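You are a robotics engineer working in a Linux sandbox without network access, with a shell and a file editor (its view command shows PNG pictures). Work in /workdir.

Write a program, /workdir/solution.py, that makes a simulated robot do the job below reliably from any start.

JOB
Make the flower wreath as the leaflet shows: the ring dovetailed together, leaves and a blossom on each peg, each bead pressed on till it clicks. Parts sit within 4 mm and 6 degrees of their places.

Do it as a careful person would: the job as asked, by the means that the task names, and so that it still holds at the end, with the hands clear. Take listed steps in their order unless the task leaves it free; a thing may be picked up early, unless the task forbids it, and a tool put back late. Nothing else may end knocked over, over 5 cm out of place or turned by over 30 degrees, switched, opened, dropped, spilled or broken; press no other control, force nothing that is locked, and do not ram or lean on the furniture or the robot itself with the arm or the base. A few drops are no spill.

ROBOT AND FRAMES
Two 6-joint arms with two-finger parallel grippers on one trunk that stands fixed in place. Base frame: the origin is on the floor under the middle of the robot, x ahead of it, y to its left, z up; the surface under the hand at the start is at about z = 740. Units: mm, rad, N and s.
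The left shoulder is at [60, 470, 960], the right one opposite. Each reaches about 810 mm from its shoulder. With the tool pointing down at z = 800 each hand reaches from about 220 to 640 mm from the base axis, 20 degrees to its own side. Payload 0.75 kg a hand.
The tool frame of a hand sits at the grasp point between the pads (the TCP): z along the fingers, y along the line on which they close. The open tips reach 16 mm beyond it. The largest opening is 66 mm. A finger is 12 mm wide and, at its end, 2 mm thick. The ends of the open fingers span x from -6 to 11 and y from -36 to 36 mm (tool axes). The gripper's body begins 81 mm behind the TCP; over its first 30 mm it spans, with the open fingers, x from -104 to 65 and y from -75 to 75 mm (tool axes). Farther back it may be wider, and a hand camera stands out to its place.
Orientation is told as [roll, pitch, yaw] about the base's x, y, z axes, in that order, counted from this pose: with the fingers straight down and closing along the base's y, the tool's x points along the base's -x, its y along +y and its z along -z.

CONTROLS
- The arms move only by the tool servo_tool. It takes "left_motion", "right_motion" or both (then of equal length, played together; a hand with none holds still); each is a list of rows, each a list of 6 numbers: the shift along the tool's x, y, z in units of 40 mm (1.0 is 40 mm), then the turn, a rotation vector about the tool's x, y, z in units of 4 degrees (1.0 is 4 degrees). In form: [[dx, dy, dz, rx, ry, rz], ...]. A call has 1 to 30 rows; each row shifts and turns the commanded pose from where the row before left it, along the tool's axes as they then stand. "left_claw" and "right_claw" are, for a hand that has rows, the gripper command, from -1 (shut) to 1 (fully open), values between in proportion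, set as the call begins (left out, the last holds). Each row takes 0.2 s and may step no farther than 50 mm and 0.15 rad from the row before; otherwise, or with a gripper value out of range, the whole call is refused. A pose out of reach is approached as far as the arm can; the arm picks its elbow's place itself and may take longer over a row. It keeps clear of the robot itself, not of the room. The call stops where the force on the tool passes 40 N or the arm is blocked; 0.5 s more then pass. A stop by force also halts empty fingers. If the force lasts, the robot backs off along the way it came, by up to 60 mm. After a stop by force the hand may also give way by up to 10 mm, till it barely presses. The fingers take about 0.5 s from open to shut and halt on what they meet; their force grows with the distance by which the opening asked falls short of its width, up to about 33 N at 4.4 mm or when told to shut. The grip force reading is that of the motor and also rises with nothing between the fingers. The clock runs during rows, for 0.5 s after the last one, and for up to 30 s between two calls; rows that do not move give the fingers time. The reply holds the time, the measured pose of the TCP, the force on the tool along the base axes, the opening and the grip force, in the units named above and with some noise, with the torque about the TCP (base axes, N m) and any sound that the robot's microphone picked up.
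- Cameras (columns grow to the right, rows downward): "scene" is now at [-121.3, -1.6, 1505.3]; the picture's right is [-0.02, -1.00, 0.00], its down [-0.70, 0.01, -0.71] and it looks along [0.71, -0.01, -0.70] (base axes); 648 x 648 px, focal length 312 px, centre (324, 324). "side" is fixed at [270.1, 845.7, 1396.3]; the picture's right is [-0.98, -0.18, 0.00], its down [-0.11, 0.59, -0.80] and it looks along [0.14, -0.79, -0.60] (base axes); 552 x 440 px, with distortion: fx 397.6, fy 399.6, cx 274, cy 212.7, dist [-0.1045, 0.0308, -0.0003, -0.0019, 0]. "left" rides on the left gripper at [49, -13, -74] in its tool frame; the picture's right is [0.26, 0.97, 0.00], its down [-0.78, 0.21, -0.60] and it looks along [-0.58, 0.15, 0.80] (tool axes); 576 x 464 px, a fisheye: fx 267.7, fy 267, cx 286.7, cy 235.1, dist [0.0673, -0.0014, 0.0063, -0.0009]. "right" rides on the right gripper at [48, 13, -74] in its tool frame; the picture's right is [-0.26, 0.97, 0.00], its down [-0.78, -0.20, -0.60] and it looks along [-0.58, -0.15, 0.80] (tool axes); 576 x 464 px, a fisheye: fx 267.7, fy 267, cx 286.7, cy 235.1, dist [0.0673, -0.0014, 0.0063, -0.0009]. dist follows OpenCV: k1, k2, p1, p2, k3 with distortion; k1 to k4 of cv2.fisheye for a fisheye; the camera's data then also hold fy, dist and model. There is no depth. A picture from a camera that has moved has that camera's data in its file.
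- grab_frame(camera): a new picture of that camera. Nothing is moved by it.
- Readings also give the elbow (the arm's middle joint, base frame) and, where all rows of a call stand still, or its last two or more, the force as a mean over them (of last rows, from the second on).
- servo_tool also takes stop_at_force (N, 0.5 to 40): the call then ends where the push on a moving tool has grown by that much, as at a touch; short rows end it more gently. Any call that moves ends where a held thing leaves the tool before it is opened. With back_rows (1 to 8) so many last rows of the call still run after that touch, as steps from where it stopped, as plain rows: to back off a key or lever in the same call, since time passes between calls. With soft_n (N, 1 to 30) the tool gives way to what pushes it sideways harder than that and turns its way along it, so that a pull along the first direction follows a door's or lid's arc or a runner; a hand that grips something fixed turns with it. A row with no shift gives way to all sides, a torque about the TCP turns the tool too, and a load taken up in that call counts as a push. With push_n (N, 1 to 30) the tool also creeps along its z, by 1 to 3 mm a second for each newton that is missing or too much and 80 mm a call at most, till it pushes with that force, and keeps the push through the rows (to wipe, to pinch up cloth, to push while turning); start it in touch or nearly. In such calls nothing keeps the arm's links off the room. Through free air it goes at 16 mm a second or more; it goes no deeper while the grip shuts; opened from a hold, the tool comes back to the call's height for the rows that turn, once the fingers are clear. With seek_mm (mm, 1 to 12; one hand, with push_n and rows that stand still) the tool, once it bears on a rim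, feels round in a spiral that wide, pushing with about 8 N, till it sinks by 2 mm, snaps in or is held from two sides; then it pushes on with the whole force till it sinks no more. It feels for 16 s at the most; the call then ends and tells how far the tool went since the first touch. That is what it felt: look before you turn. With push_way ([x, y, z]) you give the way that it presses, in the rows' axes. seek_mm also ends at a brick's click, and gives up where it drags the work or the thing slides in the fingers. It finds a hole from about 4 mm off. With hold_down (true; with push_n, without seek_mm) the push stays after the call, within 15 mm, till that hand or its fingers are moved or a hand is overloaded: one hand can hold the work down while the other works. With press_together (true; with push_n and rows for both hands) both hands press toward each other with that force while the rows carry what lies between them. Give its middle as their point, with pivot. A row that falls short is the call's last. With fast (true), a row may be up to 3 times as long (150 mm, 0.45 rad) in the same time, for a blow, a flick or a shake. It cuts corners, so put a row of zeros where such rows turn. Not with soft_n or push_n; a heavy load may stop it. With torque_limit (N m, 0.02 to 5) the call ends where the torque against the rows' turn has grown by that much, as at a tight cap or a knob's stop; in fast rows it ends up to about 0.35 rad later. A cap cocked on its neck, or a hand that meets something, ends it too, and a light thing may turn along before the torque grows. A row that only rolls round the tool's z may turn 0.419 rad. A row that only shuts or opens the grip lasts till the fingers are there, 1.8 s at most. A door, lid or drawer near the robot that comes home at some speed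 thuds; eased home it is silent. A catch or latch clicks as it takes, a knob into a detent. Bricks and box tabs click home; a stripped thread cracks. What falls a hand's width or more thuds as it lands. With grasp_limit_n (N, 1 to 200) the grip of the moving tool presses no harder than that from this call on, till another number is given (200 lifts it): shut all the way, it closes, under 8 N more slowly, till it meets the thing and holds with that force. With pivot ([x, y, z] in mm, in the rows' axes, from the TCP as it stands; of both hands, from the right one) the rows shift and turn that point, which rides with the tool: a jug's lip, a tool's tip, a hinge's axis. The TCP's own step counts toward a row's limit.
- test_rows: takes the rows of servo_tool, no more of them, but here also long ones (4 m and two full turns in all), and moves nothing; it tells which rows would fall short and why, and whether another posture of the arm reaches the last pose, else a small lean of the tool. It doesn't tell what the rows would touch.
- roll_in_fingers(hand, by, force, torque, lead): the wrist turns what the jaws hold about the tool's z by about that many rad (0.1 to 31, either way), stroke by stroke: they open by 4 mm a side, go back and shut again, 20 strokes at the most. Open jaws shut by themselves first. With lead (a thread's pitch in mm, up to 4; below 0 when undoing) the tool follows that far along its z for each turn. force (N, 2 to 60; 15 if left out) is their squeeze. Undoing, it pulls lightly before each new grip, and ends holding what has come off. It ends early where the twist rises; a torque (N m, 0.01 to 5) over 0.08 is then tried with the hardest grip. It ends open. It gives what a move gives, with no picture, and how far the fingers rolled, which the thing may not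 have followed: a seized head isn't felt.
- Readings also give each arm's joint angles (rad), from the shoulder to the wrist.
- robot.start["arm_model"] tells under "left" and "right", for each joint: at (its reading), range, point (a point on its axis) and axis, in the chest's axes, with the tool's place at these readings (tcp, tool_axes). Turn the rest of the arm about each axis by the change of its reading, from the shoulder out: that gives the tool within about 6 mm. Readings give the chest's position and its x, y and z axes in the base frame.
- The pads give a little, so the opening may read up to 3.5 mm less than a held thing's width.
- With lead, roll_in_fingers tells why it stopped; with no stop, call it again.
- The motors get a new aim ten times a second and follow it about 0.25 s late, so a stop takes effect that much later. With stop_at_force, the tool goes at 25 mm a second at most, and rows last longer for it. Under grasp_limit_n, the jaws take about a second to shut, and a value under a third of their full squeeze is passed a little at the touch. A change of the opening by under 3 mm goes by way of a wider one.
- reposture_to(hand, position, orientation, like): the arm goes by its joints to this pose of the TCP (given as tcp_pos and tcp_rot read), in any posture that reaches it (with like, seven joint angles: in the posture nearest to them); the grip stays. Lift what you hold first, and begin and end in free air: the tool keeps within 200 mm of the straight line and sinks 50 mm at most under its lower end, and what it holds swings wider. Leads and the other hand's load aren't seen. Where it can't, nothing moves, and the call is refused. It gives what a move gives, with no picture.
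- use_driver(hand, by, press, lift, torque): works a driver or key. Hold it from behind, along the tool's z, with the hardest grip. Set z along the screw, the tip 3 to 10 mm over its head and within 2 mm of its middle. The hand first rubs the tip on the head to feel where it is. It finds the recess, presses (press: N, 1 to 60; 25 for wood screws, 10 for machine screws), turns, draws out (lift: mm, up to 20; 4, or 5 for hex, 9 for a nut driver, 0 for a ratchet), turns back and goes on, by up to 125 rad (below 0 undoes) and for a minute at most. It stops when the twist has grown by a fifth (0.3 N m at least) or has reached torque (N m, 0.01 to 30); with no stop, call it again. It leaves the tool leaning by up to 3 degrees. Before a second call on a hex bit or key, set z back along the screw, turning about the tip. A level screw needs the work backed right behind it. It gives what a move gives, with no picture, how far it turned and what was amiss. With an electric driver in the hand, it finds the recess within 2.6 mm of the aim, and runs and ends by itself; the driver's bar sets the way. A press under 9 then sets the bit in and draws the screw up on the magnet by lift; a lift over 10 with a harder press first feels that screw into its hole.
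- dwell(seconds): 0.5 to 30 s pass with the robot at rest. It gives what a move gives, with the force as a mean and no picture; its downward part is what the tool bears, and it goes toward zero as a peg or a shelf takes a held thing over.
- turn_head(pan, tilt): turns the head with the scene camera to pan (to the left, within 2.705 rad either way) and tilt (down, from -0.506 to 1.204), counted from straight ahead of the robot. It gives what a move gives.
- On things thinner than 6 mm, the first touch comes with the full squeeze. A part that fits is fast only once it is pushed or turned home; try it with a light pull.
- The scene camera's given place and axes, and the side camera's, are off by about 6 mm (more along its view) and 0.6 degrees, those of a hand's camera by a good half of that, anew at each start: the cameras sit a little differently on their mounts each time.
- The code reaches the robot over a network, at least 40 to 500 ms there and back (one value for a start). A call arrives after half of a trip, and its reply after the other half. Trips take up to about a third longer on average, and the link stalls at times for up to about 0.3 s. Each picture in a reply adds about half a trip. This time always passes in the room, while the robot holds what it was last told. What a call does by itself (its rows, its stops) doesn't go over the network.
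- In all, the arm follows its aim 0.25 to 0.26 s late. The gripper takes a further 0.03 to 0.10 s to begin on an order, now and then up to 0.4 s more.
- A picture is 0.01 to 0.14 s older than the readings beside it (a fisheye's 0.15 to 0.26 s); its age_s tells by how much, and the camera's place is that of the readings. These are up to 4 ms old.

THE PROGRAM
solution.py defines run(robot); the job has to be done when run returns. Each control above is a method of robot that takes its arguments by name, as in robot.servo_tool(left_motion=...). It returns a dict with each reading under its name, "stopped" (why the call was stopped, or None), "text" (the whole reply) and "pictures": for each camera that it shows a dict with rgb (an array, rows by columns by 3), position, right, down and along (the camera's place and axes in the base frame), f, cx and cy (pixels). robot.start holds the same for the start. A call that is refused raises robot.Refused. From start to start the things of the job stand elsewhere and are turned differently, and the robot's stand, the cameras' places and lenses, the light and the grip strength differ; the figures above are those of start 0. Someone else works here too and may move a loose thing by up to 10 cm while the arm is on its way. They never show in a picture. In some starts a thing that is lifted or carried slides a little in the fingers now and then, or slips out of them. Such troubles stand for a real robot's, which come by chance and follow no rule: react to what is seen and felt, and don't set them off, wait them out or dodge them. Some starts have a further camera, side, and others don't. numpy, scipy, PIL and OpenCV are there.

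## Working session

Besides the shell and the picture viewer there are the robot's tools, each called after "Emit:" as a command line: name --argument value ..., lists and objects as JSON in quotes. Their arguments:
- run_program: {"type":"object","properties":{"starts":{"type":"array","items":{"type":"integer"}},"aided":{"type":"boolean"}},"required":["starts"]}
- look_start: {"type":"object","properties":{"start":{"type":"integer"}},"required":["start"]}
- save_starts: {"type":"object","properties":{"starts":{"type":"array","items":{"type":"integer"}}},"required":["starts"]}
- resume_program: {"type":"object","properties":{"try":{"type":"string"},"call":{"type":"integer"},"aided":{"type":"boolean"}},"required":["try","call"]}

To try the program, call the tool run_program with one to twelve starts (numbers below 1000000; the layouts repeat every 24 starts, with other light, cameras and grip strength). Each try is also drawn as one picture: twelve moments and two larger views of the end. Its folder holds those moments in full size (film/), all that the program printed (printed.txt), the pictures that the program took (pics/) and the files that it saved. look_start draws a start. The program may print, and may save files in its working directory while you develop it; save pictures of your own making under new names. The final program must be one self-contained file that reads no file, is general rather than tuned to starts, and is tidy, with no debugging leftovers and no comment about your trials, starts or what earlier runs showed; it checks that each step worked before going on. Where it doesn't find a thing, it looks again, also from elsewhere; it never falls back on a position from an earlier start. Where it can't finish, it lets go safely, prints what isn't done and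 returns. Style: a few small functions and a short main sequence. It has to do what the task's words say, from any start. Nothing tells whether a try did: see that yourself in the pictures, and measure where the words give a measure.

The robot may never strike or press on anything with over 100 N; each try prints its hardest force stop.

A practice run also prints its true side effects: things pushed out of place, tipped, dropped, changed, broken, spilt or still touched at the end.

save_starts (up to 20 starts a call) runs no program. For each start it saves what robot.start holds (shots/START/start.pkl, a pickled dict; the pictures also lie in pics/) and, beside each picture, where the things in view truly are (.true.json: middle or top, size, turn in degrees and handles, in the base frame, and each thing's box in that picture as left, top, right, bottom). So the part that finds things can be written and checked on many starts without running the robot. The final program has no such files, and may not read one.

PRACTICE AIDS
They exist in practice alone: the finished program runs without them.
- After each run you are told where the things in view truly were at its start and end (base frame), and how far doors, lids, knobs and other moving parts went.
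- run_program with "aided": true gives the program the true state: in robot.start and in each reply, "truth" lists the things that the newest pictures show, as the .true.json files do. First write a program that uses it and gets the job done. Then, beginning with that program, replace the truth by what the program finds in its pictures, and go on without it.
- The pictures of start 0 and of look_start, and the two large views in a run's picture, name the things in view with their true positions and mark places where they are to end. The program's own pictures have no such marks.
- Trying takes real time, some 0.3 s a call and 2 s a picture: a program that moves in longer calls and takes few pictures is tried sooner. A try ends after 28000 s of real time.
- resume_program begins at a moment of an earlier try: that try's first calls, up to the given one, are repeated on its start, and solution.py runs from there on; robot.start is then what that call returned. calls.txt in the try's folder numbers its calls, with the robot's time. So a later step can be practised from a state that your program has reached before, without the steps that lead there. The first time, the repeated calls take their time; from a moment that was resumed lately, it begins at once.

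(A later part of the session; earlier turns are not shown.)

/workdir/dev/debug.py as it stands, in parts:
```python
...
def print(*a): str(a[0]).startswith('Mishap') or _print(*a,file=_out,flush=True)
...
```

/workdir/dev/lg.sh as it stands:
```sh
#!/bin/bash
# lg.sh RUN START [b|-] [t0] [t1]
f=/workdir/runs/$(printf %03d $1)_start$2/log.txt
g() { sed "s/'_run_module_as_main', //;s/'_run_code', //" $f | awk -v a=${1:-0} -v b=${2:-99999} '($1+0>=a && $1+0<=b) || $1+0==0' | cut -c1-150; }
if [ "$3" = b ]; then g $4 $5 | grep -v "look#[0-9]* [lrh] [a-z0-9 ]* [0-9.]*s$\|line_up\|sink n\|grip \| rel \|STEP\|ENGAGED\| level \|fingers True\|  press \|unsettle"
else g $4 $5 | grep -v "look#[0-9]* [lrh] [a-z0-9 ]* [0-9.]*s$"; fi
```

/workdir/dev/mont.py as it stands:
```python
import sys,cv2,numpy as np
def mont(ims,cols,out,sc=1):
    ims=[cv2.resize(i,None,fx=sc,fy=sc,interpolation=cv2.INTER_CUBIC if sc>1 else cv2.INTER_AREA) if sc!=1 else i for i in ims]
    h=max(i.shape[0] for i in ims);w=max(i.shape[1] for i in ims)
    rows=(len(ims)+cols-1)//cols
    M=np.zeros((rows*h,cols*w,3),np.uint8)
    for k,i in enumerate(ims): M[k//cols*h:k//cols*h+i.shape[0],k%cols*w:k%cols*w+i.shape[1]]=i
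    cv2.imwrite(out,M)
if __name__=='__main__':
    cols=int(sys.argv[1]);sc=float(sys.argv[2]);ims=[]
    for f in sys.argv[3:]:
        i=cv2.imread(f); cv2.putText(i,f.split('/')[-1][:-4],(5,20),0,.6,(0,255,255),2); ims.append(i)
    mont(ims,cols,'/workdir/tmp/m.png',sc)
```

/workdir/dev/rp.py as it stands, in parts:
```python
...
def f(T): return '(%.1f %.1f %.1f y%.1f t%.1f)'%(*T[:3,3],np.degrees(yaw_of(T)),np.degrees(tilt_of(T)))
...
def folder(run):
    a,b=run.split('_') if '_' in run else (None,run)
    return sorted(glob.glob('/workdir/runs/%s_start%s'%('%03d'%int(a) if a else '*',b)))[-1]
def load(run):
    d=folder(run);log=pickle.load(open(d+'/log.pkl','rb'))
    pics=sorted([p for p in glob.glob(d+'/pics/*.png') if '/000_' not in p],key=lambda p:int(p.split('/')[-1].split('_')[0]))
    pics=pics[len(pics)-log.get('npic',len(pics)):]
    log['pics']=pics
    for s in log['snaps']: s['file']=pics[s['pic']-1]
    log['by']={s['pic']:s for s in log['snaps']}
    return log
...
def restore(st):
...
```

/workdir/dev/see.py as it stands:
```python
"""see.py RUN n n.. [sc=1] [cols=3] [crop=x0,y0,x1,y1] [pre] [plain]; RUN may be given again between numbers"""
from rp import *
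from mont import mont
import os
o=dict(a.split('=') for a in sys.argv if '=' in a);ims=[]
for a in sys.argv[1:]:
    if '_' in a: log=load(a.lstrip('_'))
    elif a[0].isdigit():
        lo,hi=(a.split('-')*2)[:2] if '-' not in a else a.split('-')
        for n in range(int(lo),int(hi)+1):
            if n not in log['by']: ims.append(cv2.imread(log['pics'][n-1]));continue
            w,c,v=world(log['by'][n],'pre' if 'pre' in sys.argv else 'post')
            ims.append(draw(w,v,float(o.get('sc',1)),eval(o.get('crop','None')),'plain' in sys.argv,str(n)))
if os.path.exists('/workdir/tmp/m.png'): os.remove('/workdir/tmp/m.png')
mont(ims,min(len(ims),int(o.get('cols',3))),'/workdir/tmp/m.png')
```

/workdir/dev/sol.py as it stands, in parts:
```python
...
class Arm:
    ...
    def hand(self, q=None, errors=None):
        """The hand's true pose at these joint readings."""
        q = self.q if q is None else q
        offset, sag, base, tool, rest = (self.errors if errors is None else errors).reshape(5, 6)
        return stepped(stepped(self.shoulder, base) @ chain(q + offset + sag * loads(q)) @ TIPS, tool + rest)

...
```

Emit:
run_program --starts '[0,2,5,6,7,9,13,15,16,18,22,23]' --aided true

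```text
start 0: the program ran to its end; ended at 1841 s after 989 calls; force stops 0; side effects: none; picture: runs/024_start0/film.png
truly, at the start (base frame, mm): bow segment middle [606.0, -138.0, 756.0], turned -94.0 degrees; ring segment middle [329.0, -119.0, 758.0], turned -81.0 degrees; leaf spray middle [618.0, -307.0, 762.0], turned -90.0 degrees; felt blossom middle [549.0, -501.0, 763.0], turned -67.0 degrees; ring segment middle [393.0, 422.0, 755.0], turned 101.0 degrees; leaf spray middle [538.0, -307.0, 762.0], turned -90.0 degrees; felt blossom middle [604.0, -421.0, 763.0], turned -44.0 degrees; ring segment middle [537.0, 281.0, 765.0], turned -167.0 degrees; leaf spray middle [458.0, -306.0, 762.0], turned -90.0 degrees; felt blossom middle [498.0, -420.0, 763.0], turned -21.0 degrees; ring segment middle [477.0, -112.0, 758.0], turned -59.0 degrees; leaf spray middle [378.0, -306.0, 762.0], turned -90.0 degrees; felt blossom middle [447.0, -500.0, 763.0], turned 2.0 degrees; ring segment middle [392.0, 114.0, 765.0], turned 50.0 degrees; leaf spray middle [400.0, 266.0, 762.0], turned 0.0 degrees; felt blossom middle [392.0, -420.0, 763.0], turned 25.0 degrees
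truly, at the end (base frame, mm): bow segment middle [556.0, -84.0, 756.0], turned -94.0 degrees; ring segment middle [495.0, -159.0, 758.0], turned -152.0 degrees; leaf spray middle [500.0, -161.0, 755.0], turned -152.0 degrees; felt blossom middle [501.0, -161.0, 760.0], turned -80.0 degrees; ring segment middle [405.0, -152.0, 758.0], turned 146.0 degrees; leaf spray middle [405.0, -158.0, 755.0], turned -33.0 degrees; felt blossom middle [413.0, 12.0, 760.0], turned 27.0 degrees; ring segment middle [418.0, 6.0, 758.0], turned 27.0 degrees; leaf spray middle [361.0, -72.0, 755.0], turned 87.0 degrees; felt blossom middle [363.0, -70.0, 760.0], turned -57.0 degrees; ring segment middle [366.0, -69.0, 758.0], turned 87.0 degrees; leaf spray middle [414.0, 10.0, 755.0], turned 27.0 degrees; felt blossom middle [405.0, -155.0, 760.0], turned 2.0 degrees; ring segment middle [509.0, -1.0, 758.0], turned -34.0 degrees; leaf spray middle [509.0, 5.0, 755.0], turned 145.0 degrees; felt blossom middle [507.0, 4.0, 760.0], turned 110.0 degrees

start 2: the program ran to its end; ended at 1627 s after 833 calls; force stops 0; side effects: none; picture: runs/024_start2/film.png
truly, at the start (base frame, mm): bow segment middle [551.0, 63.0, 756.0], turned -8.0 degrees; ring segment middle [445.0, 146.0, 758.0], turned -91.0 degrees; leaf spray middle [598.0, -116.0, 762.0], turned -92.0 degrees; felt blossom middle [522.0, -307.0, 763.0], turned -69.0 degrees; ring segment middle [426.0, 251.0, 764.0], turned -5.0 degrees; leaf spray middle [518.0, -113.0, 762.0], turned -92.0 degrees; felt blossom middle [580.0, -229.0, 763.0], turned -46.0 degrees; ring segment middle [581.0, 178.0, 758.0], turned -174.0 degrees; leaf spray middle [438.0, -110.0, 762.0], turned -92.0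 degrees; felt blossom middle [474.0, -224.0, 763.0], turned -23.0 degrees; ring segment middle [334.0, 74.0, 758.0], turned -90.0 degrees; leaf spray middle [358.0, -106.0, 762.0], turned -92.0 degrees; felt blossom middle [420.0, -302.0, 763.0], turned 0.0 degrees; ring segment middle [471.0, 610.0, 755.0], turned -168.0 degrees; leaf spray middle [400.0, 466.0, 762.0], turned 0.0 degrees; felt blossom middle [368.0, -220.0, 763.0], turned 23.0 degrees
truly, at the end (base frame, mm): bow segment middle [548.0, 97.0, 756.0], turned -90.0 degrees; ring segment middle [497.0, 178.0, 758.0], turned -31.0 degrees; leaf spray middle [496.0, 19.0, 755.0], turned -151.0 degrees; felt blossom middle [497.0, 16.0, 760.0], turned -151.0 degrees; ring segment middle [401.0, 25.0, 758.0], turned 149.0 degrees; leaf spray middle [353.0, 103.0, 755.0], turned -91.0 degrees; felt blossom middle [400.0, 185.0, 760.0], turned 101.0 degrees; ring segment middle [358.0, 105.0, 758.0], turned 89.0 degrees; leaf spray middle [402.0, 185.0, 755.0], turned 29.0 degrees; felt blossom middle [355.0, 104.0, 760.0], turned -55.0 degrees; ring segment middle [491.0, 21.0, 758.0], turned -151.0 degrees; leaf spray middle [400.0, 20.0, 755.0], turned -30.0 degrees; felt blossom middle [400.0, 21.0, 760.0], turned 5.0 degrees; ring segment middle [407.0, 182.0, 758.0], turned 29.0 degrees; leaf spray middle [497.0, 183.0, 755.0], turned -32.0 degrees; felt blossom middle [500.0, 183.0, 760.0], turned -103.0 degrees

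start 5: the program ran to its end; ended at 1297 s after 750 calls; force stops 0; side effects: none; picture: runs/024_start5/film.png
truly, at the start (base frame, mm): bow segment middle [527.0, 49.0, 756.0], turned 26.0 degrees; ring segment middle [551.0, 256.0, 765.0], turned -89.0 degrees; leaf spray middle [593.0, -181.0, 762.0], turned -86.0 degrees; felt blossom middle [537.0, -380.0, 763.0], turned -63.0 degrees; ring segment middle [552.0, 561.0, 755.0], turned -172.0 degrees; leaf spray middle [513.0, -186.0, 762.0], turned -86.0 degrees; felt blossom middle [587.0, -296.0, 763.0], turned -40.0 degrees; ring segment middle [559.0, 382.0, 765.0], turned -179.0 degrees; leaf spray middle [434.0, -191.0, 762.0], turned -86.0 degrees; felt blossom middle [481.0, -302.0, 763.0], turned -17.0 degrees; ring segment middle [418.0, 195.0, 763.0], turned 9.0 degrees; leaf spray middle [354.0, -196.0, 762.0], turned -86.0 degrees; felt blossom middle [436.0, -385.0, 763.0], turned 6.0 degrees; ring segment middle [690.0, 380.0, 755.0], turned 115.0 degrees; leaf spray middle [400.0, 416.0, 762.0], turned 0.0 degrees; felt blossom middle [375.0, -309.0, 763.0], turned 29.0 degrees
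truly, at the end (base frame, mm): bow segment middle [529.0, 113.0, 756.0], turned -51.0 degrees; ring segment middle [533.0, 18.0, 758.0], turned -112.0 degrees; leaf spray middle [538.0, 18.0, 755.0], turned -112.0 degrees; felt blossom middle [541.0, 17.0, 760.0], turned -112.0 degrees; ring segment middle [366.0, 88.0, 758.0], turned 69.0 degrees; leaf spray middle [361.0, 88.0, 755.0], turned -110.0 degrees; felt blossom middle [359.0, 88.0, 760.0], turned 70.0 degrees; ring segment middle [378.0, -1.0, 758.0], turned 129.0 degrees; leaf spray middle [376.0, -6.0, 755.0], turned 129.0 degrees; felt blossom middle [377.0, -8.0, 760.0], turned -159.0 degrees; ring segment middle [438.0, 143.0, 758.0], turned 8.0 degrees; leaf spray middle [464.0, -40.0, 755.0], turned 8.0 degrees; felt blossom middle [463.0, -42.0, 760.0], turned -172.0 degrees; ring segment middle [460.0, -36.0, 758.0], turned -172.0 degrees; leaf spray middle [434.0, 147.0, 755.0], turned -171.0 degrees; felt blossom middle [434.0, 149.0, 760.0], turned 9.0 degrees

start 6: the program ran to its end; ended at 1280 s after 744 calls; force stops 0; side effects: none; picture: runs/024_start6/film.png
truly, at the start (base frame, mm): bow segment middle [365.0, 23.0, 756.0], turned -16.0 degrees; ring segment middle [495.0, 176.0, 758.0], turned 176.0 degrees; leaf spray middle [583.0, -112.0, 762.0], turned -90.0 degrees; felt blossom middle [515.0, -306.0, 763.0], turned -67.0 degrees; ring segment middle [585.0, 436.0, 765.0], turned -35.0 degrees; leaf spray middle [503.0, -112.0, 762.0], turned -90.0 degrees; felt blossom middle [570.0, -225.0, 763.0], turned -44.0 degrees; ring segment middle [455.0, 307.0, 765.0], turned -99.0 degrees; leaf spray middle [423.0, -112.0, 762.0], turned -90.0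 degrees; felt blossom middle [464.0, -225.0, 763.0], turned -21.0 degrees; ring segment middle [357.0, 223.0, 762.0], turned -69.0 degrees; leaf spray middle [343.0, -112.0, 762.0], turned -90.0 degrees; felt blossom middle [413.0, -305.0, 763.0], turned 2.0 degrees; ring segment middle [611.0, 629.0, 755.0], turned 48.0 degrees; leaf spray middle [400.0, 466.0, 762.0], turned 0.0 degrees; felt blossom middle [357.0, -226.0, 763.0], turned 25.0 degrees
truly, at the end (base frame, mm): bow segment middle [551.0, 98.0, 756.0], turned -89.0 degrees; ring segment middle [404.0, 24.0, 758.0], turned 150.0 degrees; leaf spray middle [499.0, 18.0, 755.0], turned -150.0 degrees; felt blossom middle [500.0, 16.0, 760.0], turned -150.0 degrees; ring segment middle [407.0, 181.0, 758.0], turned 29.0 degrees; leaf spray middle [355.0, 101.0, 755.0], turned -89.0 degrees; felt blossom middle [403.0, 182.0, 760.0], turned 174.0 degrees; ring segment middle [498.0, 178.0, 758.0], turned -30.0 degrees; leaf spray middle [402.0, 184.0, 755.0], turned -150.0 degrees; felt blossom middle [357.0, 102.0, 760.0], turned -53.0 degrees; ring segment middle [495.0, 21.0, 758.0], turned -150.0 degrees; leaf spray middle [404.0, 18.0, 755.0], turned -30.0 degrees; felt blossom middle [405.0, 16.0, 760.0], turned -138.0 degrees; ring segment middle [360.0, 104.0, 758.0], turned 91.0 degrees; leaf spray middle [498.0, 184.0, 755.0], turned -30.0 degrees; felt blossom middle [499.0, 185.0, 760.0], turned -30.0 degrees

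start 7: the program ran to its end; ended at 1576 s after 820 calls; force stops 0; side effects: none; picture: runs/024_start7/film.png
truly, at the start (base frame, mm): bow segment middle [503.0, -95.0, 756.0], turned 162.0 degrees; ring segment middle [687.0, 279.0, 755.0], turned 83.0 degrees; leaf spray middle [617.0, -315.0, 762.0], turned -91.0 degrees; felt blossom middle [547.0, -508.0, 763.0], turned -68.0 degrees; ring segment middle [561.0, 100.0, 765.0], turned -66.0 degrees; leaf spray middle [537.0, -314.0, 762.0], turned -91.0 degrees; felt blossom middle [602.0, -428.0, 763.0], turned -45.0 degrees; ring segment middle [556.0, 214.0, 765.0], turned -172.0 degrees; leaf spray middle [457.0, -313.0, 762.0], turned -91.0 degrees; felt blossom middle [496.0, -426.0, 763.0], turned -22.0 degrees; ring segment middle [368.0, -21.0, 758.0], turned -93.0 degrees; leaf spray middle [377.0, -312.0, 762.0], turned -91.0 degrees; felt blossom middle [445.0, -506.0, 763.0], turned 1.0 degrees; ring segment middle [357.0, 124.0, 765.0], turned 95.0 degrees; leaf spray middle [400.0, 266.0, 762.0], turned 0.0 degrees; felt blossom middle [390.0, -425.0, 763.0], turned 24.0 degrees
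truly, at the end (base frame, mm): bow segment middle [537.0, -130.0, 756.0], turned -119.0 degrees; ring segment middle [529.0, -35.0, 758.0], turned -59.0 degrees; leaf spray middle [452.0, -175.0, 755.0], turned 1.0 degrees; felt blossom middle [451.0, -173.0, 760.0], turned 38.0 degrees; ring segment middle [452.0, 10.0, 758.0], turned 1.0 degrees; leaf spray middle [368.0, -128.0, 755.0], turned 121.0 degrees; felt blossom middle [449.0, 18.0, 760.0], turned 2.0 degrees; ring segment middle [373.0, -34.0, 758.0], turned 60.0 degrees; leaf spray middle [368.0, -34.0, 755.0], turned -120.0 degrees; felt blossom middle [367.0, -33.0, 760.0], turned 60.0 degrees; ring segment middle [450.0, -170.0, 758.0], turned -179.0 degrees; leaf spray middle [449.0, 16.0, 755.0], turned 1.0 degrees; felt blossom middle [367.0, -128.0, 760.0], turned 121.0 degrees; ring segment middle [371.0, -123.0, 758.0], turned 121.0 degrees; leaf spray middle [532.0, -30.0, 755.0], turned 121.0 degrees; felt blossom middle [534.0, -29.0, 760.0], turned -59.0 degrees

start 9: the program ran to its end; ended at 1428 s after 739 calls; force stops 0; side effects: none; picture: runs/024_start9/film.png
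truly, at the start (base frame, mm): bow segment middle [367.0, -4.0, 756.0], turned -91.0 degrees; ring segment middle [606.0, 173.0, 765.0], turned 54.0 degrees; leaf spray middle [608.0, -212.0, 762.0], turned -88.0 degrees; felt blossom middle [547.0, -409.0, 763.0], turned -65.0 degrees; ring segment middle [506.0, 508.0, 760.0], turned 66.0 degrees; leaf spray middle [528.0, -215.0, 762.0], turned -88.0 degrees; felt blossom middle [599.0, -326.0, 763.0], turned -42.0 degrees; ring segment middle [673.0, 405.0, 762.0], turned 70.0 degrees; leaf spray middle [448.0, -218.0, 762.0], turned -88.0 degrees; felt blossom middle [493.0, -330.0, 763.0], turned -19.0 degrees; ring segment middle [530.0, 6.0, 758.0], turned 101.0 degrees; leaf spray middle [368.0, -222.0, 762.0], turned -88.0 degrees; felt blossom middle [445.0, -412.0, 763.0], turned 4.0 degrees; ring segment middle [368.0, 159.0, 765.0], turned 56.0 degrees; leaf spray middle [400.0, 366.0, 762.0], turned 0.0 degrees; felt blossom middle [387.0, -334.0, 763.0], turned 27.0 degrees
truly, at the end (base frame, mm): bow segment middle [509.0, 83.0, 756.0], turned -38.0 degrees; ring segment middle [414.0, 90.0, 758.0], turned 22.0 degrees; leaf spray middle [538.0, -7.0, 755.0], turned -98.0 degrees; felt blossom middle [536.0, -8.0, 760.0], turned 119.0 degrees; ring segment middle [356.0, 22.0, 758.0], turned 82.0 degrees; leaf spray middle [479.0, -81.0, 755.0], turned -158.0 degrees; felt blossom middle [351.0, 22.0, 760.0], turned 10.0 degrees; ring segment middle [476.0, -78.0, 758.0], turned -159.0 degrees; leaf spray middle [351.0, 20.0, 755.0], turned 82.0 degrees; felt blossom middle [387.0, -69.0, 760.0], turned -146.0 degrees; ring segment middle [387.0, -63.0, 758.0], turned 142.0 degrees; leaf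 spray middle [386.0, -68.0, 755.0], turned 141.0 degrees; felt blossom middle [480.0, -84.0, 760.0], turned -158.0 degrees; ring segment middle [533.0, -9.0, 758.0], turned -99.0 degrees; leaf spray middle [409.0, 94.0, 755.0], turned -159.0 degrees; felt blossom middle [407.0, 94.0, 760.0], turned 93.0 degrees

start 13: the program ran to its end; ended at 1280 s after 616 calls; force stops 0; side effects: none; picture: runs/024_start13/film.png
truly, at the start (base frame, mm): bow segment middle [550.0, -76.0, 756.0], turned -17.0 degrees; ring segment middle [565.0, 198.0, 765.0], turned 0.0 degrees; leaf spray middle [604.0, -213.0, 762.0], turned -90.0 degrees; felt blossom middle [537.0, -407.0, 763.0], turned -67.0 degrees; ring segment middle [389.0, 43.0, 758.0], turned 122.0 degrees; leaf spray middle [524.0, -213.0, 762.0], turned -90.0 degrees; felt blossom middle [591.0, -326.0, 763.0], turned -44.0 degrees; ring segment middle [642.0, 347.0, 765.0], turned -89.0 degrees; leaf spray middle [445.0, -214.0, 762.0], turned -90.0 degrees; felt blossom middle [486.0, -327.0, 763.0], turned -21.0 degrees; ring segment middle [544.0, 354.0, 765.0], turned 92.0 degrees; leaf spray middle [365.0, -214.0, 762.0], turned -90.0 degrees; felt blossom middle [436.0, -407.0, 763.0], turned 2.0 degrees; ring segment middle [409.0, 278.0, 765.0], turned 0.0 degrees; leaf spray middle [400.0, 366.0, 762.0], turned 0.0 degrees; felt blossom middle [379.0, -327.0, 763.0], turned 25.0 degrees
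truly, at the end (base frame, mm): bow segment middle [403.0, 93.0, 756.0], turned 31.0 degrees; ring segment middle [497.0, 84.0, 758.0], turned -30.0 degrees; leaf spray middle [477.0, -181.0, 762.0], turned -179.0 degrees; felt blossom middle [537.0, -407.0, 763.0], turned -67.0 degrees; ring segment middle [475.0, -175.0, 765.0], turned 178.0 degrees; leaf spray middle [496.0, -90.0, 755.0], turned -157.0 degrees; felt blossom middle [401.0, -82.0, 760.0], turned -142.0 degrees; ring segment middle [491.0, -86.0, 758.0], turned -157.0 degrees; leaf spray middle [356.0, 5.0, 755.0], turned 89.0 degrees; felt blossom middle [531.0, -123.0, 746.0], turned -121.0 degrees; ring segment middle [360.0, 7.0, 758.0], turned 89.0 degrees; leaf spray middle [400.0, -81.0, 755.0], turned -34.0 degrees; felt blossom middle [548.0, -10.0, 746.0], turned 125.0 degrees; ring segment middle [400.0, -75.0, 758.0], turned 146.0 degrees; leaf spray middle [497.0, 90.0, 755.0], turned 151.0 degrees; felt blossom middle [357.0, 7.0, 760.0], turned -55.0 degrees

start 15: the program ran to its end; ended at 1331 s after 755 calls; force stops 0; side effects: none; picture: runs/024_start15/film.png
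truly, at the start (base frame, mm): bow segment middle [503.0, 5.0, 756.0], turned 179.0 degrees; ring segment middle [704.0, 253.0, 755.0], turned 75.0 degrees; leaf spray middle [614.0, -317.0, 762.0], turned -92.0 degrees; felt blossom middle [538.0, -509.0, 763.0], turned -69.0 degrees; ring segment middle [565.0, 178.0, 765.0], turned 0.0 degrees; leaf spray middle [534.0, -314.0, 762.0], turned -92.0 degrees; felt blossom middle [596.0, -430.0, 763.0], turned -46.0 degrees; ring segment middle [526.0, 424.0, 755.0], turned -172.0 degrees; leaf spray middle [454.0, -311.0, 762.0], turned -92.0 degrees; felt blossom middle [490.0, -426.0, 763.0], turned -23.0 degrees; ring segment middle [409.0, 98.0, 765.0], turned 0.0 degrees; leaf spray middle [374.0, -308.0, 762.0], turned -92.0 degrees; felt blossom middle [436.0, -504.0, 763.0], turned 0.0 degrees; ring segment middle [409.0, 178.0, 765.0], turned 0.0 degrees; leaf spray middle [400.0, 266.0, 762.0], turned 0.0 degrees; felt blossom middle [384.0, -421.0, 763.0], turned 23.0 degrees
truly, at the end (base frame, mm): bow segment middle [546.0, -81.0, 756.0], turned -90.0 degrees; ring segment middle [491.0, -158.0, 758.0], turned -150.0 degrees; leaf spray middle [399.0, -161.0, 755.0], turned -30.0 degrees; felt blossom middle [493.0, -161.0, 760.0], turned 66.0 degrees; ring segment middle [494.0, -2.0, 758.0], turned -30.0 degrees; leaf spray middle [496.0, -161.0, 755.0], turned 30.0 degrees; felt blossom middle [398.0, 4.0, 760.0], turned 30.0 degrees; ring segment middle [404.0, 0.0, 758.0], turned 30.0 degrees; leaf spray middle [352.0, -79.0, 755.0], turned -91.0 degrees; felt blossom middle [349.0, -79.0, 760.0], turned 89.0 degrees; ring segment middle [399.0, -155.0, 758.0], turned 150.0 degrees;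 leaf spray middle [399.0, 3.0, 755.0], turned 29.0 degrees; felt blossom middle [399.0, -160.0, 760.0], turned 6.0 degrees; ring segment middle [356.0, -76.0, 758.0], turned 89.0 degrees; leaf spray middle [493.0, 3.0, 755.0], turned 150.0 degrees; felt blossom middle [494.0, 2.0, 760.0], turned -174.0 degrees

start 16: the program ran to its end; ended at 1427 s after 903 calls; force stops 0; side effects: none; picture: runs/024_start16/film.png
truly, at the start (base frame, mm): bow segment middle [468.0, -30.0, 756.0], turned -67.0 degrees; ring segment middle [597.0, 205.0, 765.0], turned -1.0 degrees; leaf spray middle [632.0, -215.0, 762.0], turned -90.0 degrees; felt blossom middle [563.0, -409.0, 763.0], turned -67.0 degrees; ring segment middle [598.0, 285.0, 765.0], turned -1.0 degrees; leaf spray middle [552.0, -215.0, 762.0], turned -90.0 degrees; felt blossom middle [618.0, -328.0, 763.0], turned -44.0 degrees; ring segment middle [619.0, 66.0, 758.0], turned 166.0 degrees; leaf spray middle [472.0, -214.0, 762.0], turned -90.0 degrees; felt blossom middle [512.0, -328.0, 763.0], turned -21.0 degrees; ring segment middle [407.0, 185.0, 765.0], turned -77.0 degrees; leaf spray middle [392.0, -214.0, 762.0], turned -90.0 degrees; felt blossom middle [461.0, -407.0, 763.0], turned 2.0 degrees; ring segment middle [442.0, 287.0, 765.0], turned -1.0 degrees; leaf spray middle [434.0, 375.0, 762.0], turned -1.0 degrees; felt blossom middle [406.0, -328.0, 763.0], turned 25.0 degrees
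truly, at the end (base frame, mm): bow segment middle [566.0, 54.0, 756.0], turned -61.0 degrees; ring segment middle [472.0, -82.0, 758.0], turned 180.0 degrees; leaf spray middle [558.0, -40.0, 755.0], turned -121.0 degrees; felt blossom middle [480.0, 100.0, 760.0], turned -147.0 degrees; ring segment middle [553.0, -40.0, 758.0], turned -122.0 degrees; leaf spray middle [395.0, 55.0, 755.0], turned -121.0 degrees; felt blossom middle [394.0, 56.0, 760.0], turned 58.0 degrees; ring segment middle [400.0, 55.0, 758.0], turned 58.0 degrees; leaf spray middle [393.0, -39.0, 755.0], turned -61.0 degrees; felt blossom middle [393.0, -37.0, 760.0], turned -24.0 degrees; ring segment middle [481.0, 97.0, 758.0], turned 0.0 degrees; leaf spray middle [475.0, -87.0, 755.0], turned 1.0 degrees; felt blossom middle [476.0, -88.0, 760.0], turned 179.0 degrees; ring segment middle [396.0, -34.0, 758.0], turned 120.0 degrees; leaf spray middle [479.0, 103.0, 755.0], turned 179.0 degrees; felt blossom middle [557.0, -39.0, 760.0], turned 21.0 degrees

start 18: the program ran to its end; ended at 1453 s after 913 calls; force stops 0; side effects: none; picture: runs/024_start18/film.png
truly, at the start (base frame, mm): bow segment middle [658.0, -105.0, 756.0], turned -87.0 degrees; ring segment middle [616.0, 189.0, 765.0], turned 130.0 degrees; leaf spray middle [665.0, -277.0, 762.0], turned -93.0 degrees; felt blossom middle [585.0, -466.0, 763.0], turned -70.0 degrees; ring segment middle [427.0, -56.0, 758.0], turned -28.0 degrees; leaf spray middle [585.0, -272.0, 762.0], turned -93.0 degrees; felt blossom middle [644.0, -389.0, 763.0], turned -47.0 degrees; ring segment middle [630.0, 57.0, 758.0], turned 165.0 degrees; leaf spray middle [505.0, -267.0, 762.0], turned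 -93.0 degrees; felt blossom middle [539.0, -383.0, 763.0], turned -24.0 degrees; ring segment middle [482.0, 110.0, 765.0], turned 126.0 degrees; leaf spray middle [425.0, -262.0, 762.0], turned -93.0 degrees; felt blossom middle [483.0, -459.0, 763.0], turned -1.0 degrees; ring segment middle [437.0, 464.0, 755.0], turned -142.0 degrees; leaf spray middle [450.0, 316.0, 762.0], turned 0.0 degrees; felt blossom middle [432.0, -376.0, 763.0], turned 22.0 degrees
truly, at the end (base frame, mm): bow segment middle [603.0, -36.0, 756.0], turned -88.0 degrees; ring segment middle [459.0, -117.0, 758.0], turned 152.0 degrees; leaf spray middle [453.0, 43.0, 755.0], turned -148.0 degrees; felt blossom middle [553.0, -118.0, 760.0], turned -3.0 degrees; ring segment middle [549.0, -117.0, 758.0], turned -148.0 degrees; leaf spray middle [554.0, -119.0, 755.0], turned -148.0 degrees; felt blossom middle [452.0, 44.0, 760.0], turned 32.0 degrees; ring segment middle [548.0, 41.0, 758.0], turned -28.0 degrees; leaf spray middle [409.0, -42.0, 755.0], turned -89.0 degrees; felt blossom middle [410.0, -40.0, 760.0], turned -52.0 degrees; ring segment middle [413.0, -39.0, 758.0], turned 91.0 degrees; leaf spray middle [459.0, -123.0, 755.0], turned -28.0 degrees; felt blossom middle [457.0, -125.0, 760.0], turned 152.0 degrees; ring segment middle [458.0, 40.0, 758.0], turned 32.0 degrees; leaf spray middle [548.0, 47.0, 755.0], turned 152.0 degrees; felt blossom middle [550.0, 47.0, 760.0], turned -98.0 degrees

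start 22: the program ran to its end; ended at 1178 s after 716 calls; force stops 0; side effects: none; picture: runs/024_start22/film.png
truly, at the start (base frame, mm): bow segment middle [388.0, -98.0, 756.0], turned -34.0 degrees; ring segment middle [539.0, -78.0, 758.0], turned -123.0 degrees; leaf spray middle [535.0, -312.0, 762.0], turned -90.0 degrees; felt blossom middle [466.0, -506.0, 763.0], turned -67.0 degrees; ring segment middle [630.0, 257.0, 761.0], turned 99.0 degrees; leaf spray middle [455.0, -311.0, 762.0], turned -90.0 degrees; felt blossom middle [521.0, -425.0, 763.0], turned -44.0 degrees; ring segment middle [515.0, 258.0, 765.0], turned 0.0 degrees; leaf spray middle [375.0, -311.0, 762.0], turned -90.0 degrees; felt blossom middle [415.0, -424.0, 763.0], turned -21.0 degrees; ring segment middle [359.0, 98.0, 765.0], turned 0.0 degrees; leaf spray middle [295.0, -310.0, 762.0], turned -90.0 degrees; felt blossom middle [364.0, -504.0, 763.0], turned 2.0 degrees; ring segment middle [359.0, 178.0, 765.0], turned 0.0 degrees; leaf spray middle [350.0, 266.0, 762.0], turned 0.0 degrees; felt blossom middle [309.0, -424.0, 763.0], turned 25.0 degrees
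truly, at the end (base frame, mm): bow segment middle [442.0, -171.0, 756.0], turned -151.0 degrees; ring segment middle [486.0, -86.0, 758.0], turned -91.0 degrees; leaf spray middle [301.0, -82.0, 755.0], turned 90.0 degrees; felt blossom middle [349.0, -164.0, 760.0], turned -67.0 degrees; ring segment middle [306.0, -80.0, 758.0], turned 89.0 degrees; leaf spray middle [350.0, 0.0, 755.0], turned 30.0 degrees; felt blossom middle [445.0, 1.0, 760.0], turned -31.0 degrees; ring segment middle [444.0, -6.0, 758.0], turned -31.0 degrees; leaf spray middle [491.0, -84.0, 755.0], turned 90.0 degrees; felt blossom middle [349.0, -1.0, 760.0], turned 174.0 degrees; ring segment middle [348.0, -159.0, 758.0], turned 149.0 degrees; leaf spray middle [348.0, -165.0, 755.0], turned 149.0 degrees; felt blossom middle [298.0, -83.0, 760.0], turned 90.0 degrees; ring segment middle [354.0, -3.0, 758.0], turned 30.0 degrees; leaf spray middle [445.0, -1.0, 755.0], turned 149.0 degrees; felt blossom middle [493.0, -84.0, 760.0], turned -91.0 degrees

start 23: the program ran to its end; ended at 1339 s after 671 calls; force stops 0; side effects: none; picture: runs/024_start23/film.png
truly, at the start (base frame, mm): bow segment middle [562.0, -156.0, 756.0], turned -116.0 degrees; ring segment middle [433.0, -43.0, 758.0], turned 58.0 degrees; leaf spray middle [594.0, -305.0, 762.0], turned -87.0 degrees; felt blossom middle [535.0, -502.0, 763.0], turned -64.0 degrees; ring segment middle [427.0, 426.0, 755.0], turned -60.0 degrees; leaf spray middle [514.0, -309.0, 762.0], turned -87.0 degrees; felt blossom middle [586.0, -419.0, 763.0], turned -41.0 degrees; ring segment middle [609.0, 203.0, 765.0], turned 70.0 degrees; leaf spray middle [434.0, -313.0, 762.0], turned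 -87.0 degrees; felt blossom middle [480.0, -424.0, 763.0], turned -18.0 degrees; ring segment middle [420.0, 149.0, 765.0], turned 141.0 degrees; leaf spray middle [354.0, -316.0, 762.0], turned -87.0 degrees; felt blossom middle [433.0, -506.0, 763.0], turned 5.0 degrees; ring segment middle [607.0, 51.0, 764.0], turned 171.0 degrees; leaf spray middle [400.0, 266.0, 762.0], turned 0.0 degrees; felt blossom middle [374.0, -429.0, 763.0], turned 28.0 degrees
truly, at the end (base frame, mm): bow segment middle [529.0, -143.0, 756.0], turned -127.0 degrees; ring segment middle [438.0, -170.0, 758.0], turned 173.0 degrees; leaf spray middle [440.0, -175.0, 755.0], turned -6.0 degrees; felt blossom middle [534.0, -502.0, 763.0], turned -64.0 degrees; ring segment middle [463.0, 10.0, 758.0], turned -8.0 degrees; leaf spray middle [364.0, -119.0, 755.0], turned 114.0 degrees; felt blossom middle [461.0, 16.0, 760.0], turned -5.0 degrees; ring segment middle [367.0, -115.0, 758.0], turned 114.0 degrees; leaf spray middle [374.0, -23.0, 755.0], turned -126.0 degrees; felt blossom middle [376.0, -23.0, 760.0], turned -90.0 degrees; ring segment middle [379.0, -24.0, 758.0], turned 54.0 degrees; leaf spray middle [461.0, 15.0, 755.0], turned -6.0 degrees; felt blossom middle [286.0, -511.0, 743.0], turned -36.0 degrees; ring segment middle [534.0, -47.0, 758.0], turned -66.0 degrees; leaf spray middle [538.0, -42.0, 755.0], turned 112.0 degrees; felt blossom middle [539.0, -42.0, 760.0], turned -65.0 degrees
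```

```bash
cd /workdir; for s in 0 2 5 6 7 9 13 15 16 18 22 23; do echo == $s; grep "TROUBLE\|Error\|END\|SEEK\|FINAL\|Not done\|STRAIGHT\|STRIKE\|TIPPED" runs/024_start$s/log.txt | sed 's/stopped in row.*hand): //;s/; the commanded.*\[/ [/' | cut -c1-130 | head -30; done
```

```text
== 0
 903 TROUBLE the blue does not show where it was ['thread', 'settle', 'let_go', 'expect', 'miss']
 907 SEEK bl0 (502.7 5.0 764.1 y-156.5 t0.0)
 923 STRAIGHTEN bl1
 958 TROUBLE the blue does not show where it was ['handle', 'settle', 'let_go', 'expect', 'miss']
 963 SEEK bl1 (521.6 16.6 866.0 y-15.3 t7.0)
1320 TROUBLE the bead lies otherwise than planned ['build', 'advance', 'handle', 'grasp', 'confirm']
1840 FINAL
1840 END calls 989 pics 216 cpu 140
== 2
 279 SEEK be1 (544.3 278.7 757.6 y-0.2 t0.1)
1216 TROUBLE the right arm stopped: the held thing left the tool ['thread', 'hover', 'travel', 'follow', 'send']
1220 SEEK pu0 (435.3 -288.5 811.3 y36.3 t11.3)
1488 TROUBLE the bead lies otherwise than planned ['advance', 'lay_down', 'handle', 'grasp', 'confirm']
1626 FINAL
1626 END calls 833 pics 185 cpu 109
== 5
 926 TROUBLE the right arm stopped: the held thing left the tool ['thread', 'hover', 'travel', 'follow', 'send']
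 930 SEEK bl1 (565.2 -74.3 801.0 y-11.8 t6.5)
1297 FINAL
1297 END calls 750 pics 169 cpu 102
== 6
1071 SEEK be0 (629.1 352.7 757.5 y-0.1 t0.0)
1280 FINAL
1280 END calls 744 pics 164 cpu 99
== 7
 218 TROUBLE the segment does not show where it was ['handle', 'grasp', 'confirm', 'expect', 'miss']
 223 SEEK se4 (669.7 278.3 746.3 y168.9 t5.7)
1118 TROUBLE the right arm stopped: the held thing left the tool ['thread', 'hover', 'travel', 'follow', 'send']
1121 SEEK bl1 (539.2 -401.1 804.9 y53.6 t0.1)
1148 TROUBLE the blue does not show where it was ['handle', 'thread', 'hover', 'expect', 'miss']
1201 TROUBLE the grasp of the blue failed ['build', 'advance', 'handle', 'grasp']
1208 TROUBLE the blue lies otherwise than planned ['build', 'advance', 'handle', 'grasp', 'confirm']
1576 FINAL
1576 END calls 820 pics 180 cpu 104
== 9
 444 TROUBLE the segment does not show where it was ['handle', 'grasp', 'confirm', 'expect', 'miss']
 449 SEEK se4 (500.5 500.9 745.0 y156.8 t6.0)
 889 TROUBLE the right arm stopped: the held thing left the tool ['thread', 'hover', 'travel', 'follow', 'send']
 893 SEEK bl0 (401.2 -327.3 807.0 y55.9 t7.5)
1427 FINAL
1427 END calls 739 pics 169 cpu 92
== 13
1085 TROUBLE the right arm stopped: the held thing left the tool ['settle', 'line_up', 'glide', 'follow', 'send']
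1136 TROUBLE the purple does not show where it was ['recover', 'set_down', 'let_go', 'expect', 'miss']
1142 SEEK pu0 (483.3 -178.3 761.5 y-144.2 t1.2)
1203 TROUBLE the purple does not show where it was ['thread', 'settle', 'let_go', 'expect', 'miss']
1208 SEEK pu1 (551.5 -4.8 758.1 y-0.1 t0.1)
1222 TROUBLE the purple does not show where it was ['handle', 'grasp', 'confirm', 'expect', 'miss']
1228 SEEK pu1 (554.8 -4.7 743.2 y-0.2 t0.3)
1245 TROUBLE the purple does not show where it was ['handle', 'grasp', 'confirm', 'expect', 'miss']
1251 SEEK pu1 (554.0 -4.7 743.3 y-0.3 t1.2)
1261 TROUBLE no hand can get at a purple ['build', 'advance', 'lay_down', 'handle', 'grasp']
1268 TROUBLE no hand can get at a purple ['build', 'advance', 'lay_down', 'handle', 'grasp']
1274 TROUBLE no hand can get at a purple ['build', 'advance', 'lay_down', 'handle', 'grasp']
1280 TROUBLE no hand can get at a purple ['build', 'advance', 'lay_down', 'handle', 'grasp']
1280 END calls 616 pics 132 cpu 85
== 15
 122 SEEK bo0 (508.4 7.2 743.3 y-89.6 t0.9)
1331 FINAL
1331 END calls 755 pics 165 cpu 104
== 16
 169 TROUBLE the left arm stopped: the held thing left the tool ['handle', 'set_down', 'travel', 'follow', 'send']
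 172 SEEK bo0 (548.0 50.0 800.8 y29.7 t0.2)
 796 TROUBLE the blue is held so that its place is out of reach ['build', 'advance', 'handle', 'thread', 'hover']
 898 TROUBLE the grasp of the blue failed ['build', 'advance', 'handle', 'grasp']
 904 TROUBLE the blue lies otherwise than planned ['build', 'advance', 'handle', 'grasp', 'confirm']
 933 TROUBLE the left arm stopped: the held thing left the tool ['thread', 'hover', 'travel', 'follow', 'send']
 936 SEEK bl0 (461.1 71.2 816.7 y-125.8 t39.2)
1203 TROUBLE the grasp of the bead failed ['build', 'advance', 'handle', 'grasp']
1306 TROUBLE the bead does not show where it was ['handle', 'grasp', 'confirm', 'expect', 'miss']
1309 SEEK be1 (699.6 373.1 747.0 y0.0 t0.0)
1424 TROUBLE no hand can get at a bead ['build', 'advance', 'lay_down', 'handle', 'grasp']
1427 TROUBLE no hand can get at a bead ['build', 'advance', 'lay_down', 'handle', 'grasp']
1427 END calls 903 pics 187 cpu 103
== 18
1453 FINAL
1453 END calls 913 pics 198 cpu 105
== 22
 757 TROUBLE the right arm stopped: the held thing left the tool ['thread', 'hover', 'travel', 'follow', 'send']
 760 SEEK pi0 (447.6 -291.3 805.0 y136.4 t6.9)
1178 FINAL
1178 END calls 716 pics 162 cpu 93
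== 23
 177 TROUBLE the segment does not show where it was ['handle', 'grasp', 'confirm', 'expect', 'miss']
 182 SEEK se0 (428.4 -40.5 743.0 y148.3 t1.0)
1002 STRIKE le4 (531.6 -38.3 753.3 y115.0 t0.0)
1002 STRAIGHTEN le4
1043 STRAIGHTEN le4
1065 STRAIGHTEN le4
1086 STRAIGHTEN bl0
1130 STRIKE le4 (537.2 -43.5 753.2 y106.0 t0.2)
1130 STRAIGHTEN le4
1169 STRAIGHTEN bl0
1282 TROUBLE the right arm stopped: the held thing left the tool ['thread', 'hover', 'travel', 'follow', 'send']
1286 SEEK pu0 (453.9 -454.8 802.9 y40.8 t0.6)
1302 TROUBLE no hand can get at a purple ['build', 'advance', 'lay_down', 'handle', 'grasp']
1310 TROUBLE no hand can get at a purple ['build', 'advance', 'lay_down', 'handle', 'grasp']
1315 TROUBLE no hand can get at a purple ['build', 'advance', 'lay_down', 'handle', 'grasp']
1321 TROUBLE no hand can get at a purple ['build', 'advance', 'lay_down', 'handle', 'grasp']
1327 TROUBLE no hand can get at a purple ['build', 'advance', 'lay_down', 'handle', 'grasp']
1333 TROUBLE no hand can get at a purple ['build', 'advance', 'lay_down', 'handle', 'grasp']
1338 TROUBLE no hand can get at a purple ['build', 'advance', 'lay_down', 'handle', 'grasp']
1338 END calls 671 pics 142 cpu 92
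```

```bash
cd /workdir; dev/lg.sh 24 13 - 1060 1137 | grep -v fingers; echo; dev/lg.sh 24 0 - 880 1010 | grep -v fingers
```

```text
1062  line_up n 2 off 1.13 2.1 [0. 0.]
1064  sink n 1 off 0.58 0.5
1066  grip 0.0 -> 49.5
1081  line_up n 2 off 0.80 -0.3 [0. 0.]
1083  sink n 1 off 0.94 0.3
1083    rel [-0.6 0.3 11.7|0.1 -0.1 -0.2] j3 0.99
1083  ENGAGED
1085 STOPPED stopped in row 1 (right hand): the held thing left the tool; the commanded pose is now the measured one
1085 TEXT stopped in row 1 (right hand): the held thing left the tool; the commanded pose is now the measured one
1085 TROUBLE the right arm stopped: stopped in row 1 (right hand): the held thing left the tool; the commanded pose is now  ['settle', 'line_up', 'gli
1108   unsettle pu0 10
1125  line_up n 9 off 0.62 7.0 [-3.6 -2.8]
1131  sink n 3 off 3.46 11.6
1133  grip 60.0 -> 59.3
1136  look#119 r ma0 tr1 MISS pu0 0.5s
1136 TROUBLE the purple does not show where it was ['recover', 'set_down', 'let_go', 'expect', 'miss']
: too many troubles


 890  line_up n 2 off 0.98 1.3 [0. 0.]
 891  sink n 1 off 1.42 -1.4
 891    rel [1.1 -0.1 10.0|0.1 -0.0 0.0] j3 1.01
 891  ENGAGED
 898  line_up n 5 off 0.78 -0.9 [1.6 0.9]
 899  sink n 1 off 0.87 0.7
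 900  grip 60.0 -> 59.9
 903   unsettle se3 2
 903  look#112 r bo0 le0 le1 le3 le4 ma0 se0 se1 se2 se3 tr0 MISS bl0 0.8s
 903 TROUBLE the blue does not show where it was ['thread', 'settle', 'let_go', 'expect', 'miss']
 907 SEEK bl0 (502.7 5.0 764.1 y-156.5 t0.0)
 907 GATHER {'blue'}
 923 NEW bl1(512.8 2.5 757.5 y5.5 t0.4)
 923 gathered, lacking set()
 923 STRAIGHTEN bl1
 923 PICK call 519 bl1 right cost 3.6 w50 (512.8 2.5 757.5 y5.5 t0.4) lean 37 at [-3.6 -0.   3.3] to (512.8 2.5 757.5 y77.5 t0.4)
 945  line_up n 1 off 0.92 0.2 [0. 0.]
 946  sink n 1 off 0.84 -0.2
 947  grip 0.0 -> 37.2
 954  sink n 2 off 15.74 108.2
 956  grip 60.0 -> 59.7
 958  look#116 r bo0 le0 le1 le3 le4 ma0 se0 se1 se2 se3 tr0 tr1 MISS bl1 0.4s
 958 TROUBLE the blue does not show where it was ['handle', 'settle', 'let_go', 'expect', 'miss']
 963 SEEK bl1 (521.6 16.6 866.0 y-15.3 t7.0)
 963 GATHER {'blue'}
```

```bash
cd /workdir && python3 dev/see.py 24_13 117 118 24_0 111 112 113 115 sc=1.4 cols=3 crop=140,50,440,310; cat > dev/mv2.py <<'EOF'
"""mv2.py RUN_S t0 t1: hand poses of the moves"""
from rp import *
log=load(sys.argv[1]);t0,t1=map(float,sys.argv[2:4])
pics=[(float(l.split()[0]),int(l.split()[1][5:])) for l in open(folder(sys.argv[1])+'/log.txt') if ' look#' in l]
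for m in log['moves']:
    if t0<=m['t']<=t1:
        w=restore(log['by'][[p for t,p in pics if t<=m['t']+.6][-1]]['post']);a=w.arms[m['side']=='right'];H=a.hand(m['q']);G=a.hand(m['goal'])
        print('%.0f'%m['t'],*m['by'],m['n'],f(H),'goal',f(G),m['force'],*([m['q']] if 'q' in sys.argv else []))
EOF
python3 dev/mv2.py 24_0 898 957 q;  python3 dev/mv2.py 24_13 1081 1100
```

```text
900 settle let_go 3 (501.9 3.5 788.1 y3.6 t143.5) goal (503.9 4.9 792.5 y3.4 t143.1) [3.9, 5.2, -2.9] [ 0.99  0.98  1.   -0.73  0.86 -1.9 ]
902 settle let_go 2 (500.9 3.1 803.8 y3.6 t143.7) goal (501.9 3.5 808.1 y3.6 t143.5) [-0.2, -0.1, -3.3] [ 0.99  0.95  1.   -0.71  0.88 -1.93]
903 recover travel 1 (501.7 1.1 805.5 y3.7 t143.8) goal (501.7 1.4 805.9 y3.5 t143.8) [1.1, -0.3, -4.1] [ 0.99  0.95  1.   -0.71  0.89 -1.93]
907 inspect travel 32 (503.0 -54.1 831.0 y90.9 t146.1) goal (504.0 -50.9 835.0 y91.4 t145.6) [3.0, 1.9, -2.6] [0.61 0.83 1.12 0.55 0.99 1.8 ]
923 grasp travel 32 (508.9 3.3 804.4 y5.1 t143.3) goal (509.2 2.1 805.2 y5.3 t143.2) [-5.2, -7.1, 2.7] [ 0.99  0.98  0.95 -0.71  0.9  -1.97]
940 handle grasp 2 (509.3 2.4 780.4 y5.1 t143.1) goal (509.6 2.5 780.5 y5.3 t143.1) [1.4, 0.5, 2.1] [ 0.99  1.01  0.97 -0.74  0.86 -1.92]
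942 handle grasp 1 (509.0 4.0 773.9 y5.2 t143.1) goal (509.5 2.7 772.5 y5.4 t143.0) [-4.2, -5.4, 2.1] [ 0.99  1.03  0.96 -0.75  0.85 -1.91]
944 grasp line_up 1 (508.6 2.4 766.7 y5.2 t143.2) goal (509.5 2.7 769.5 y5.4 t143.0) [-2.7, -3.7, 1.8] [ 0.99  1.04  0.96 -0.76  0.85 -1.9 ]
945 grasp sink 1 (508.7 3.1 760.4 y5.6 t143.2) goal (509.5 2.7 760.5 y5.4 t143.0) [-4.1, -7.6, 3.3] [ 0.99  1.05  0.96 -0.76  0.84 -1.9 ]
947 settle sink 9 (516.0 16.5 848.6 y-18.6 t141.3) goal (509.8 5.8 761.7 y-15.2 t143.0) [5.1, 7.2, -2.8] [ 1.03  1.23  0.32 -0.71  1.37 -1.81]
951 settle sink 12 (519.2 18.8 869.8 y-20.6 t140.2) goal (509.5 5.6 760.1 y-15.2 t143.0) [-2.2, -3.2, 0.6] [ 1.03  1.21  0.29 -0.71  1.38 -1.81]
956 settle let_go 3 (507.8 1.0 848.0 y-14.8 t142.9) goal (516.4 13.9 887.6 y-19.5 t140.7) [0.1, 0.3, -1.3] [ 1.03  1.23  0.3  -0.7   1.46 -1.87]
957 settle let_go 2 (499.1 -12.9 846.3 y-11.5 t144.1) goal (507.1 -0.2 867.8 y-14.8 t142.9) [-1.3, -3.3, -1.7] [ 1.03  1.21  0.34 -0.7   1.52 -1.91]
1081 peck sink 1 (542.8 9.9 768.5 y58.9 t146.0) goal (542.7 9.0 768.2 y59.0 t146.1) [-4.1, -2.9, 3.6]
1085 recover travel 3 (545.6 11.3 816.1 y59.1 t144.9) goal (543.9 9.3 806.0 y59.0 t146.0) [2.1, 1.1, -2.4]
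1090 set_down travel 36 (478.1 -178.7 804.8 y-14.4 t146.2) goal (481.5 -177.9 805.9 y-14.3 t146.0) [1.8, 2.1, -3.8]
```

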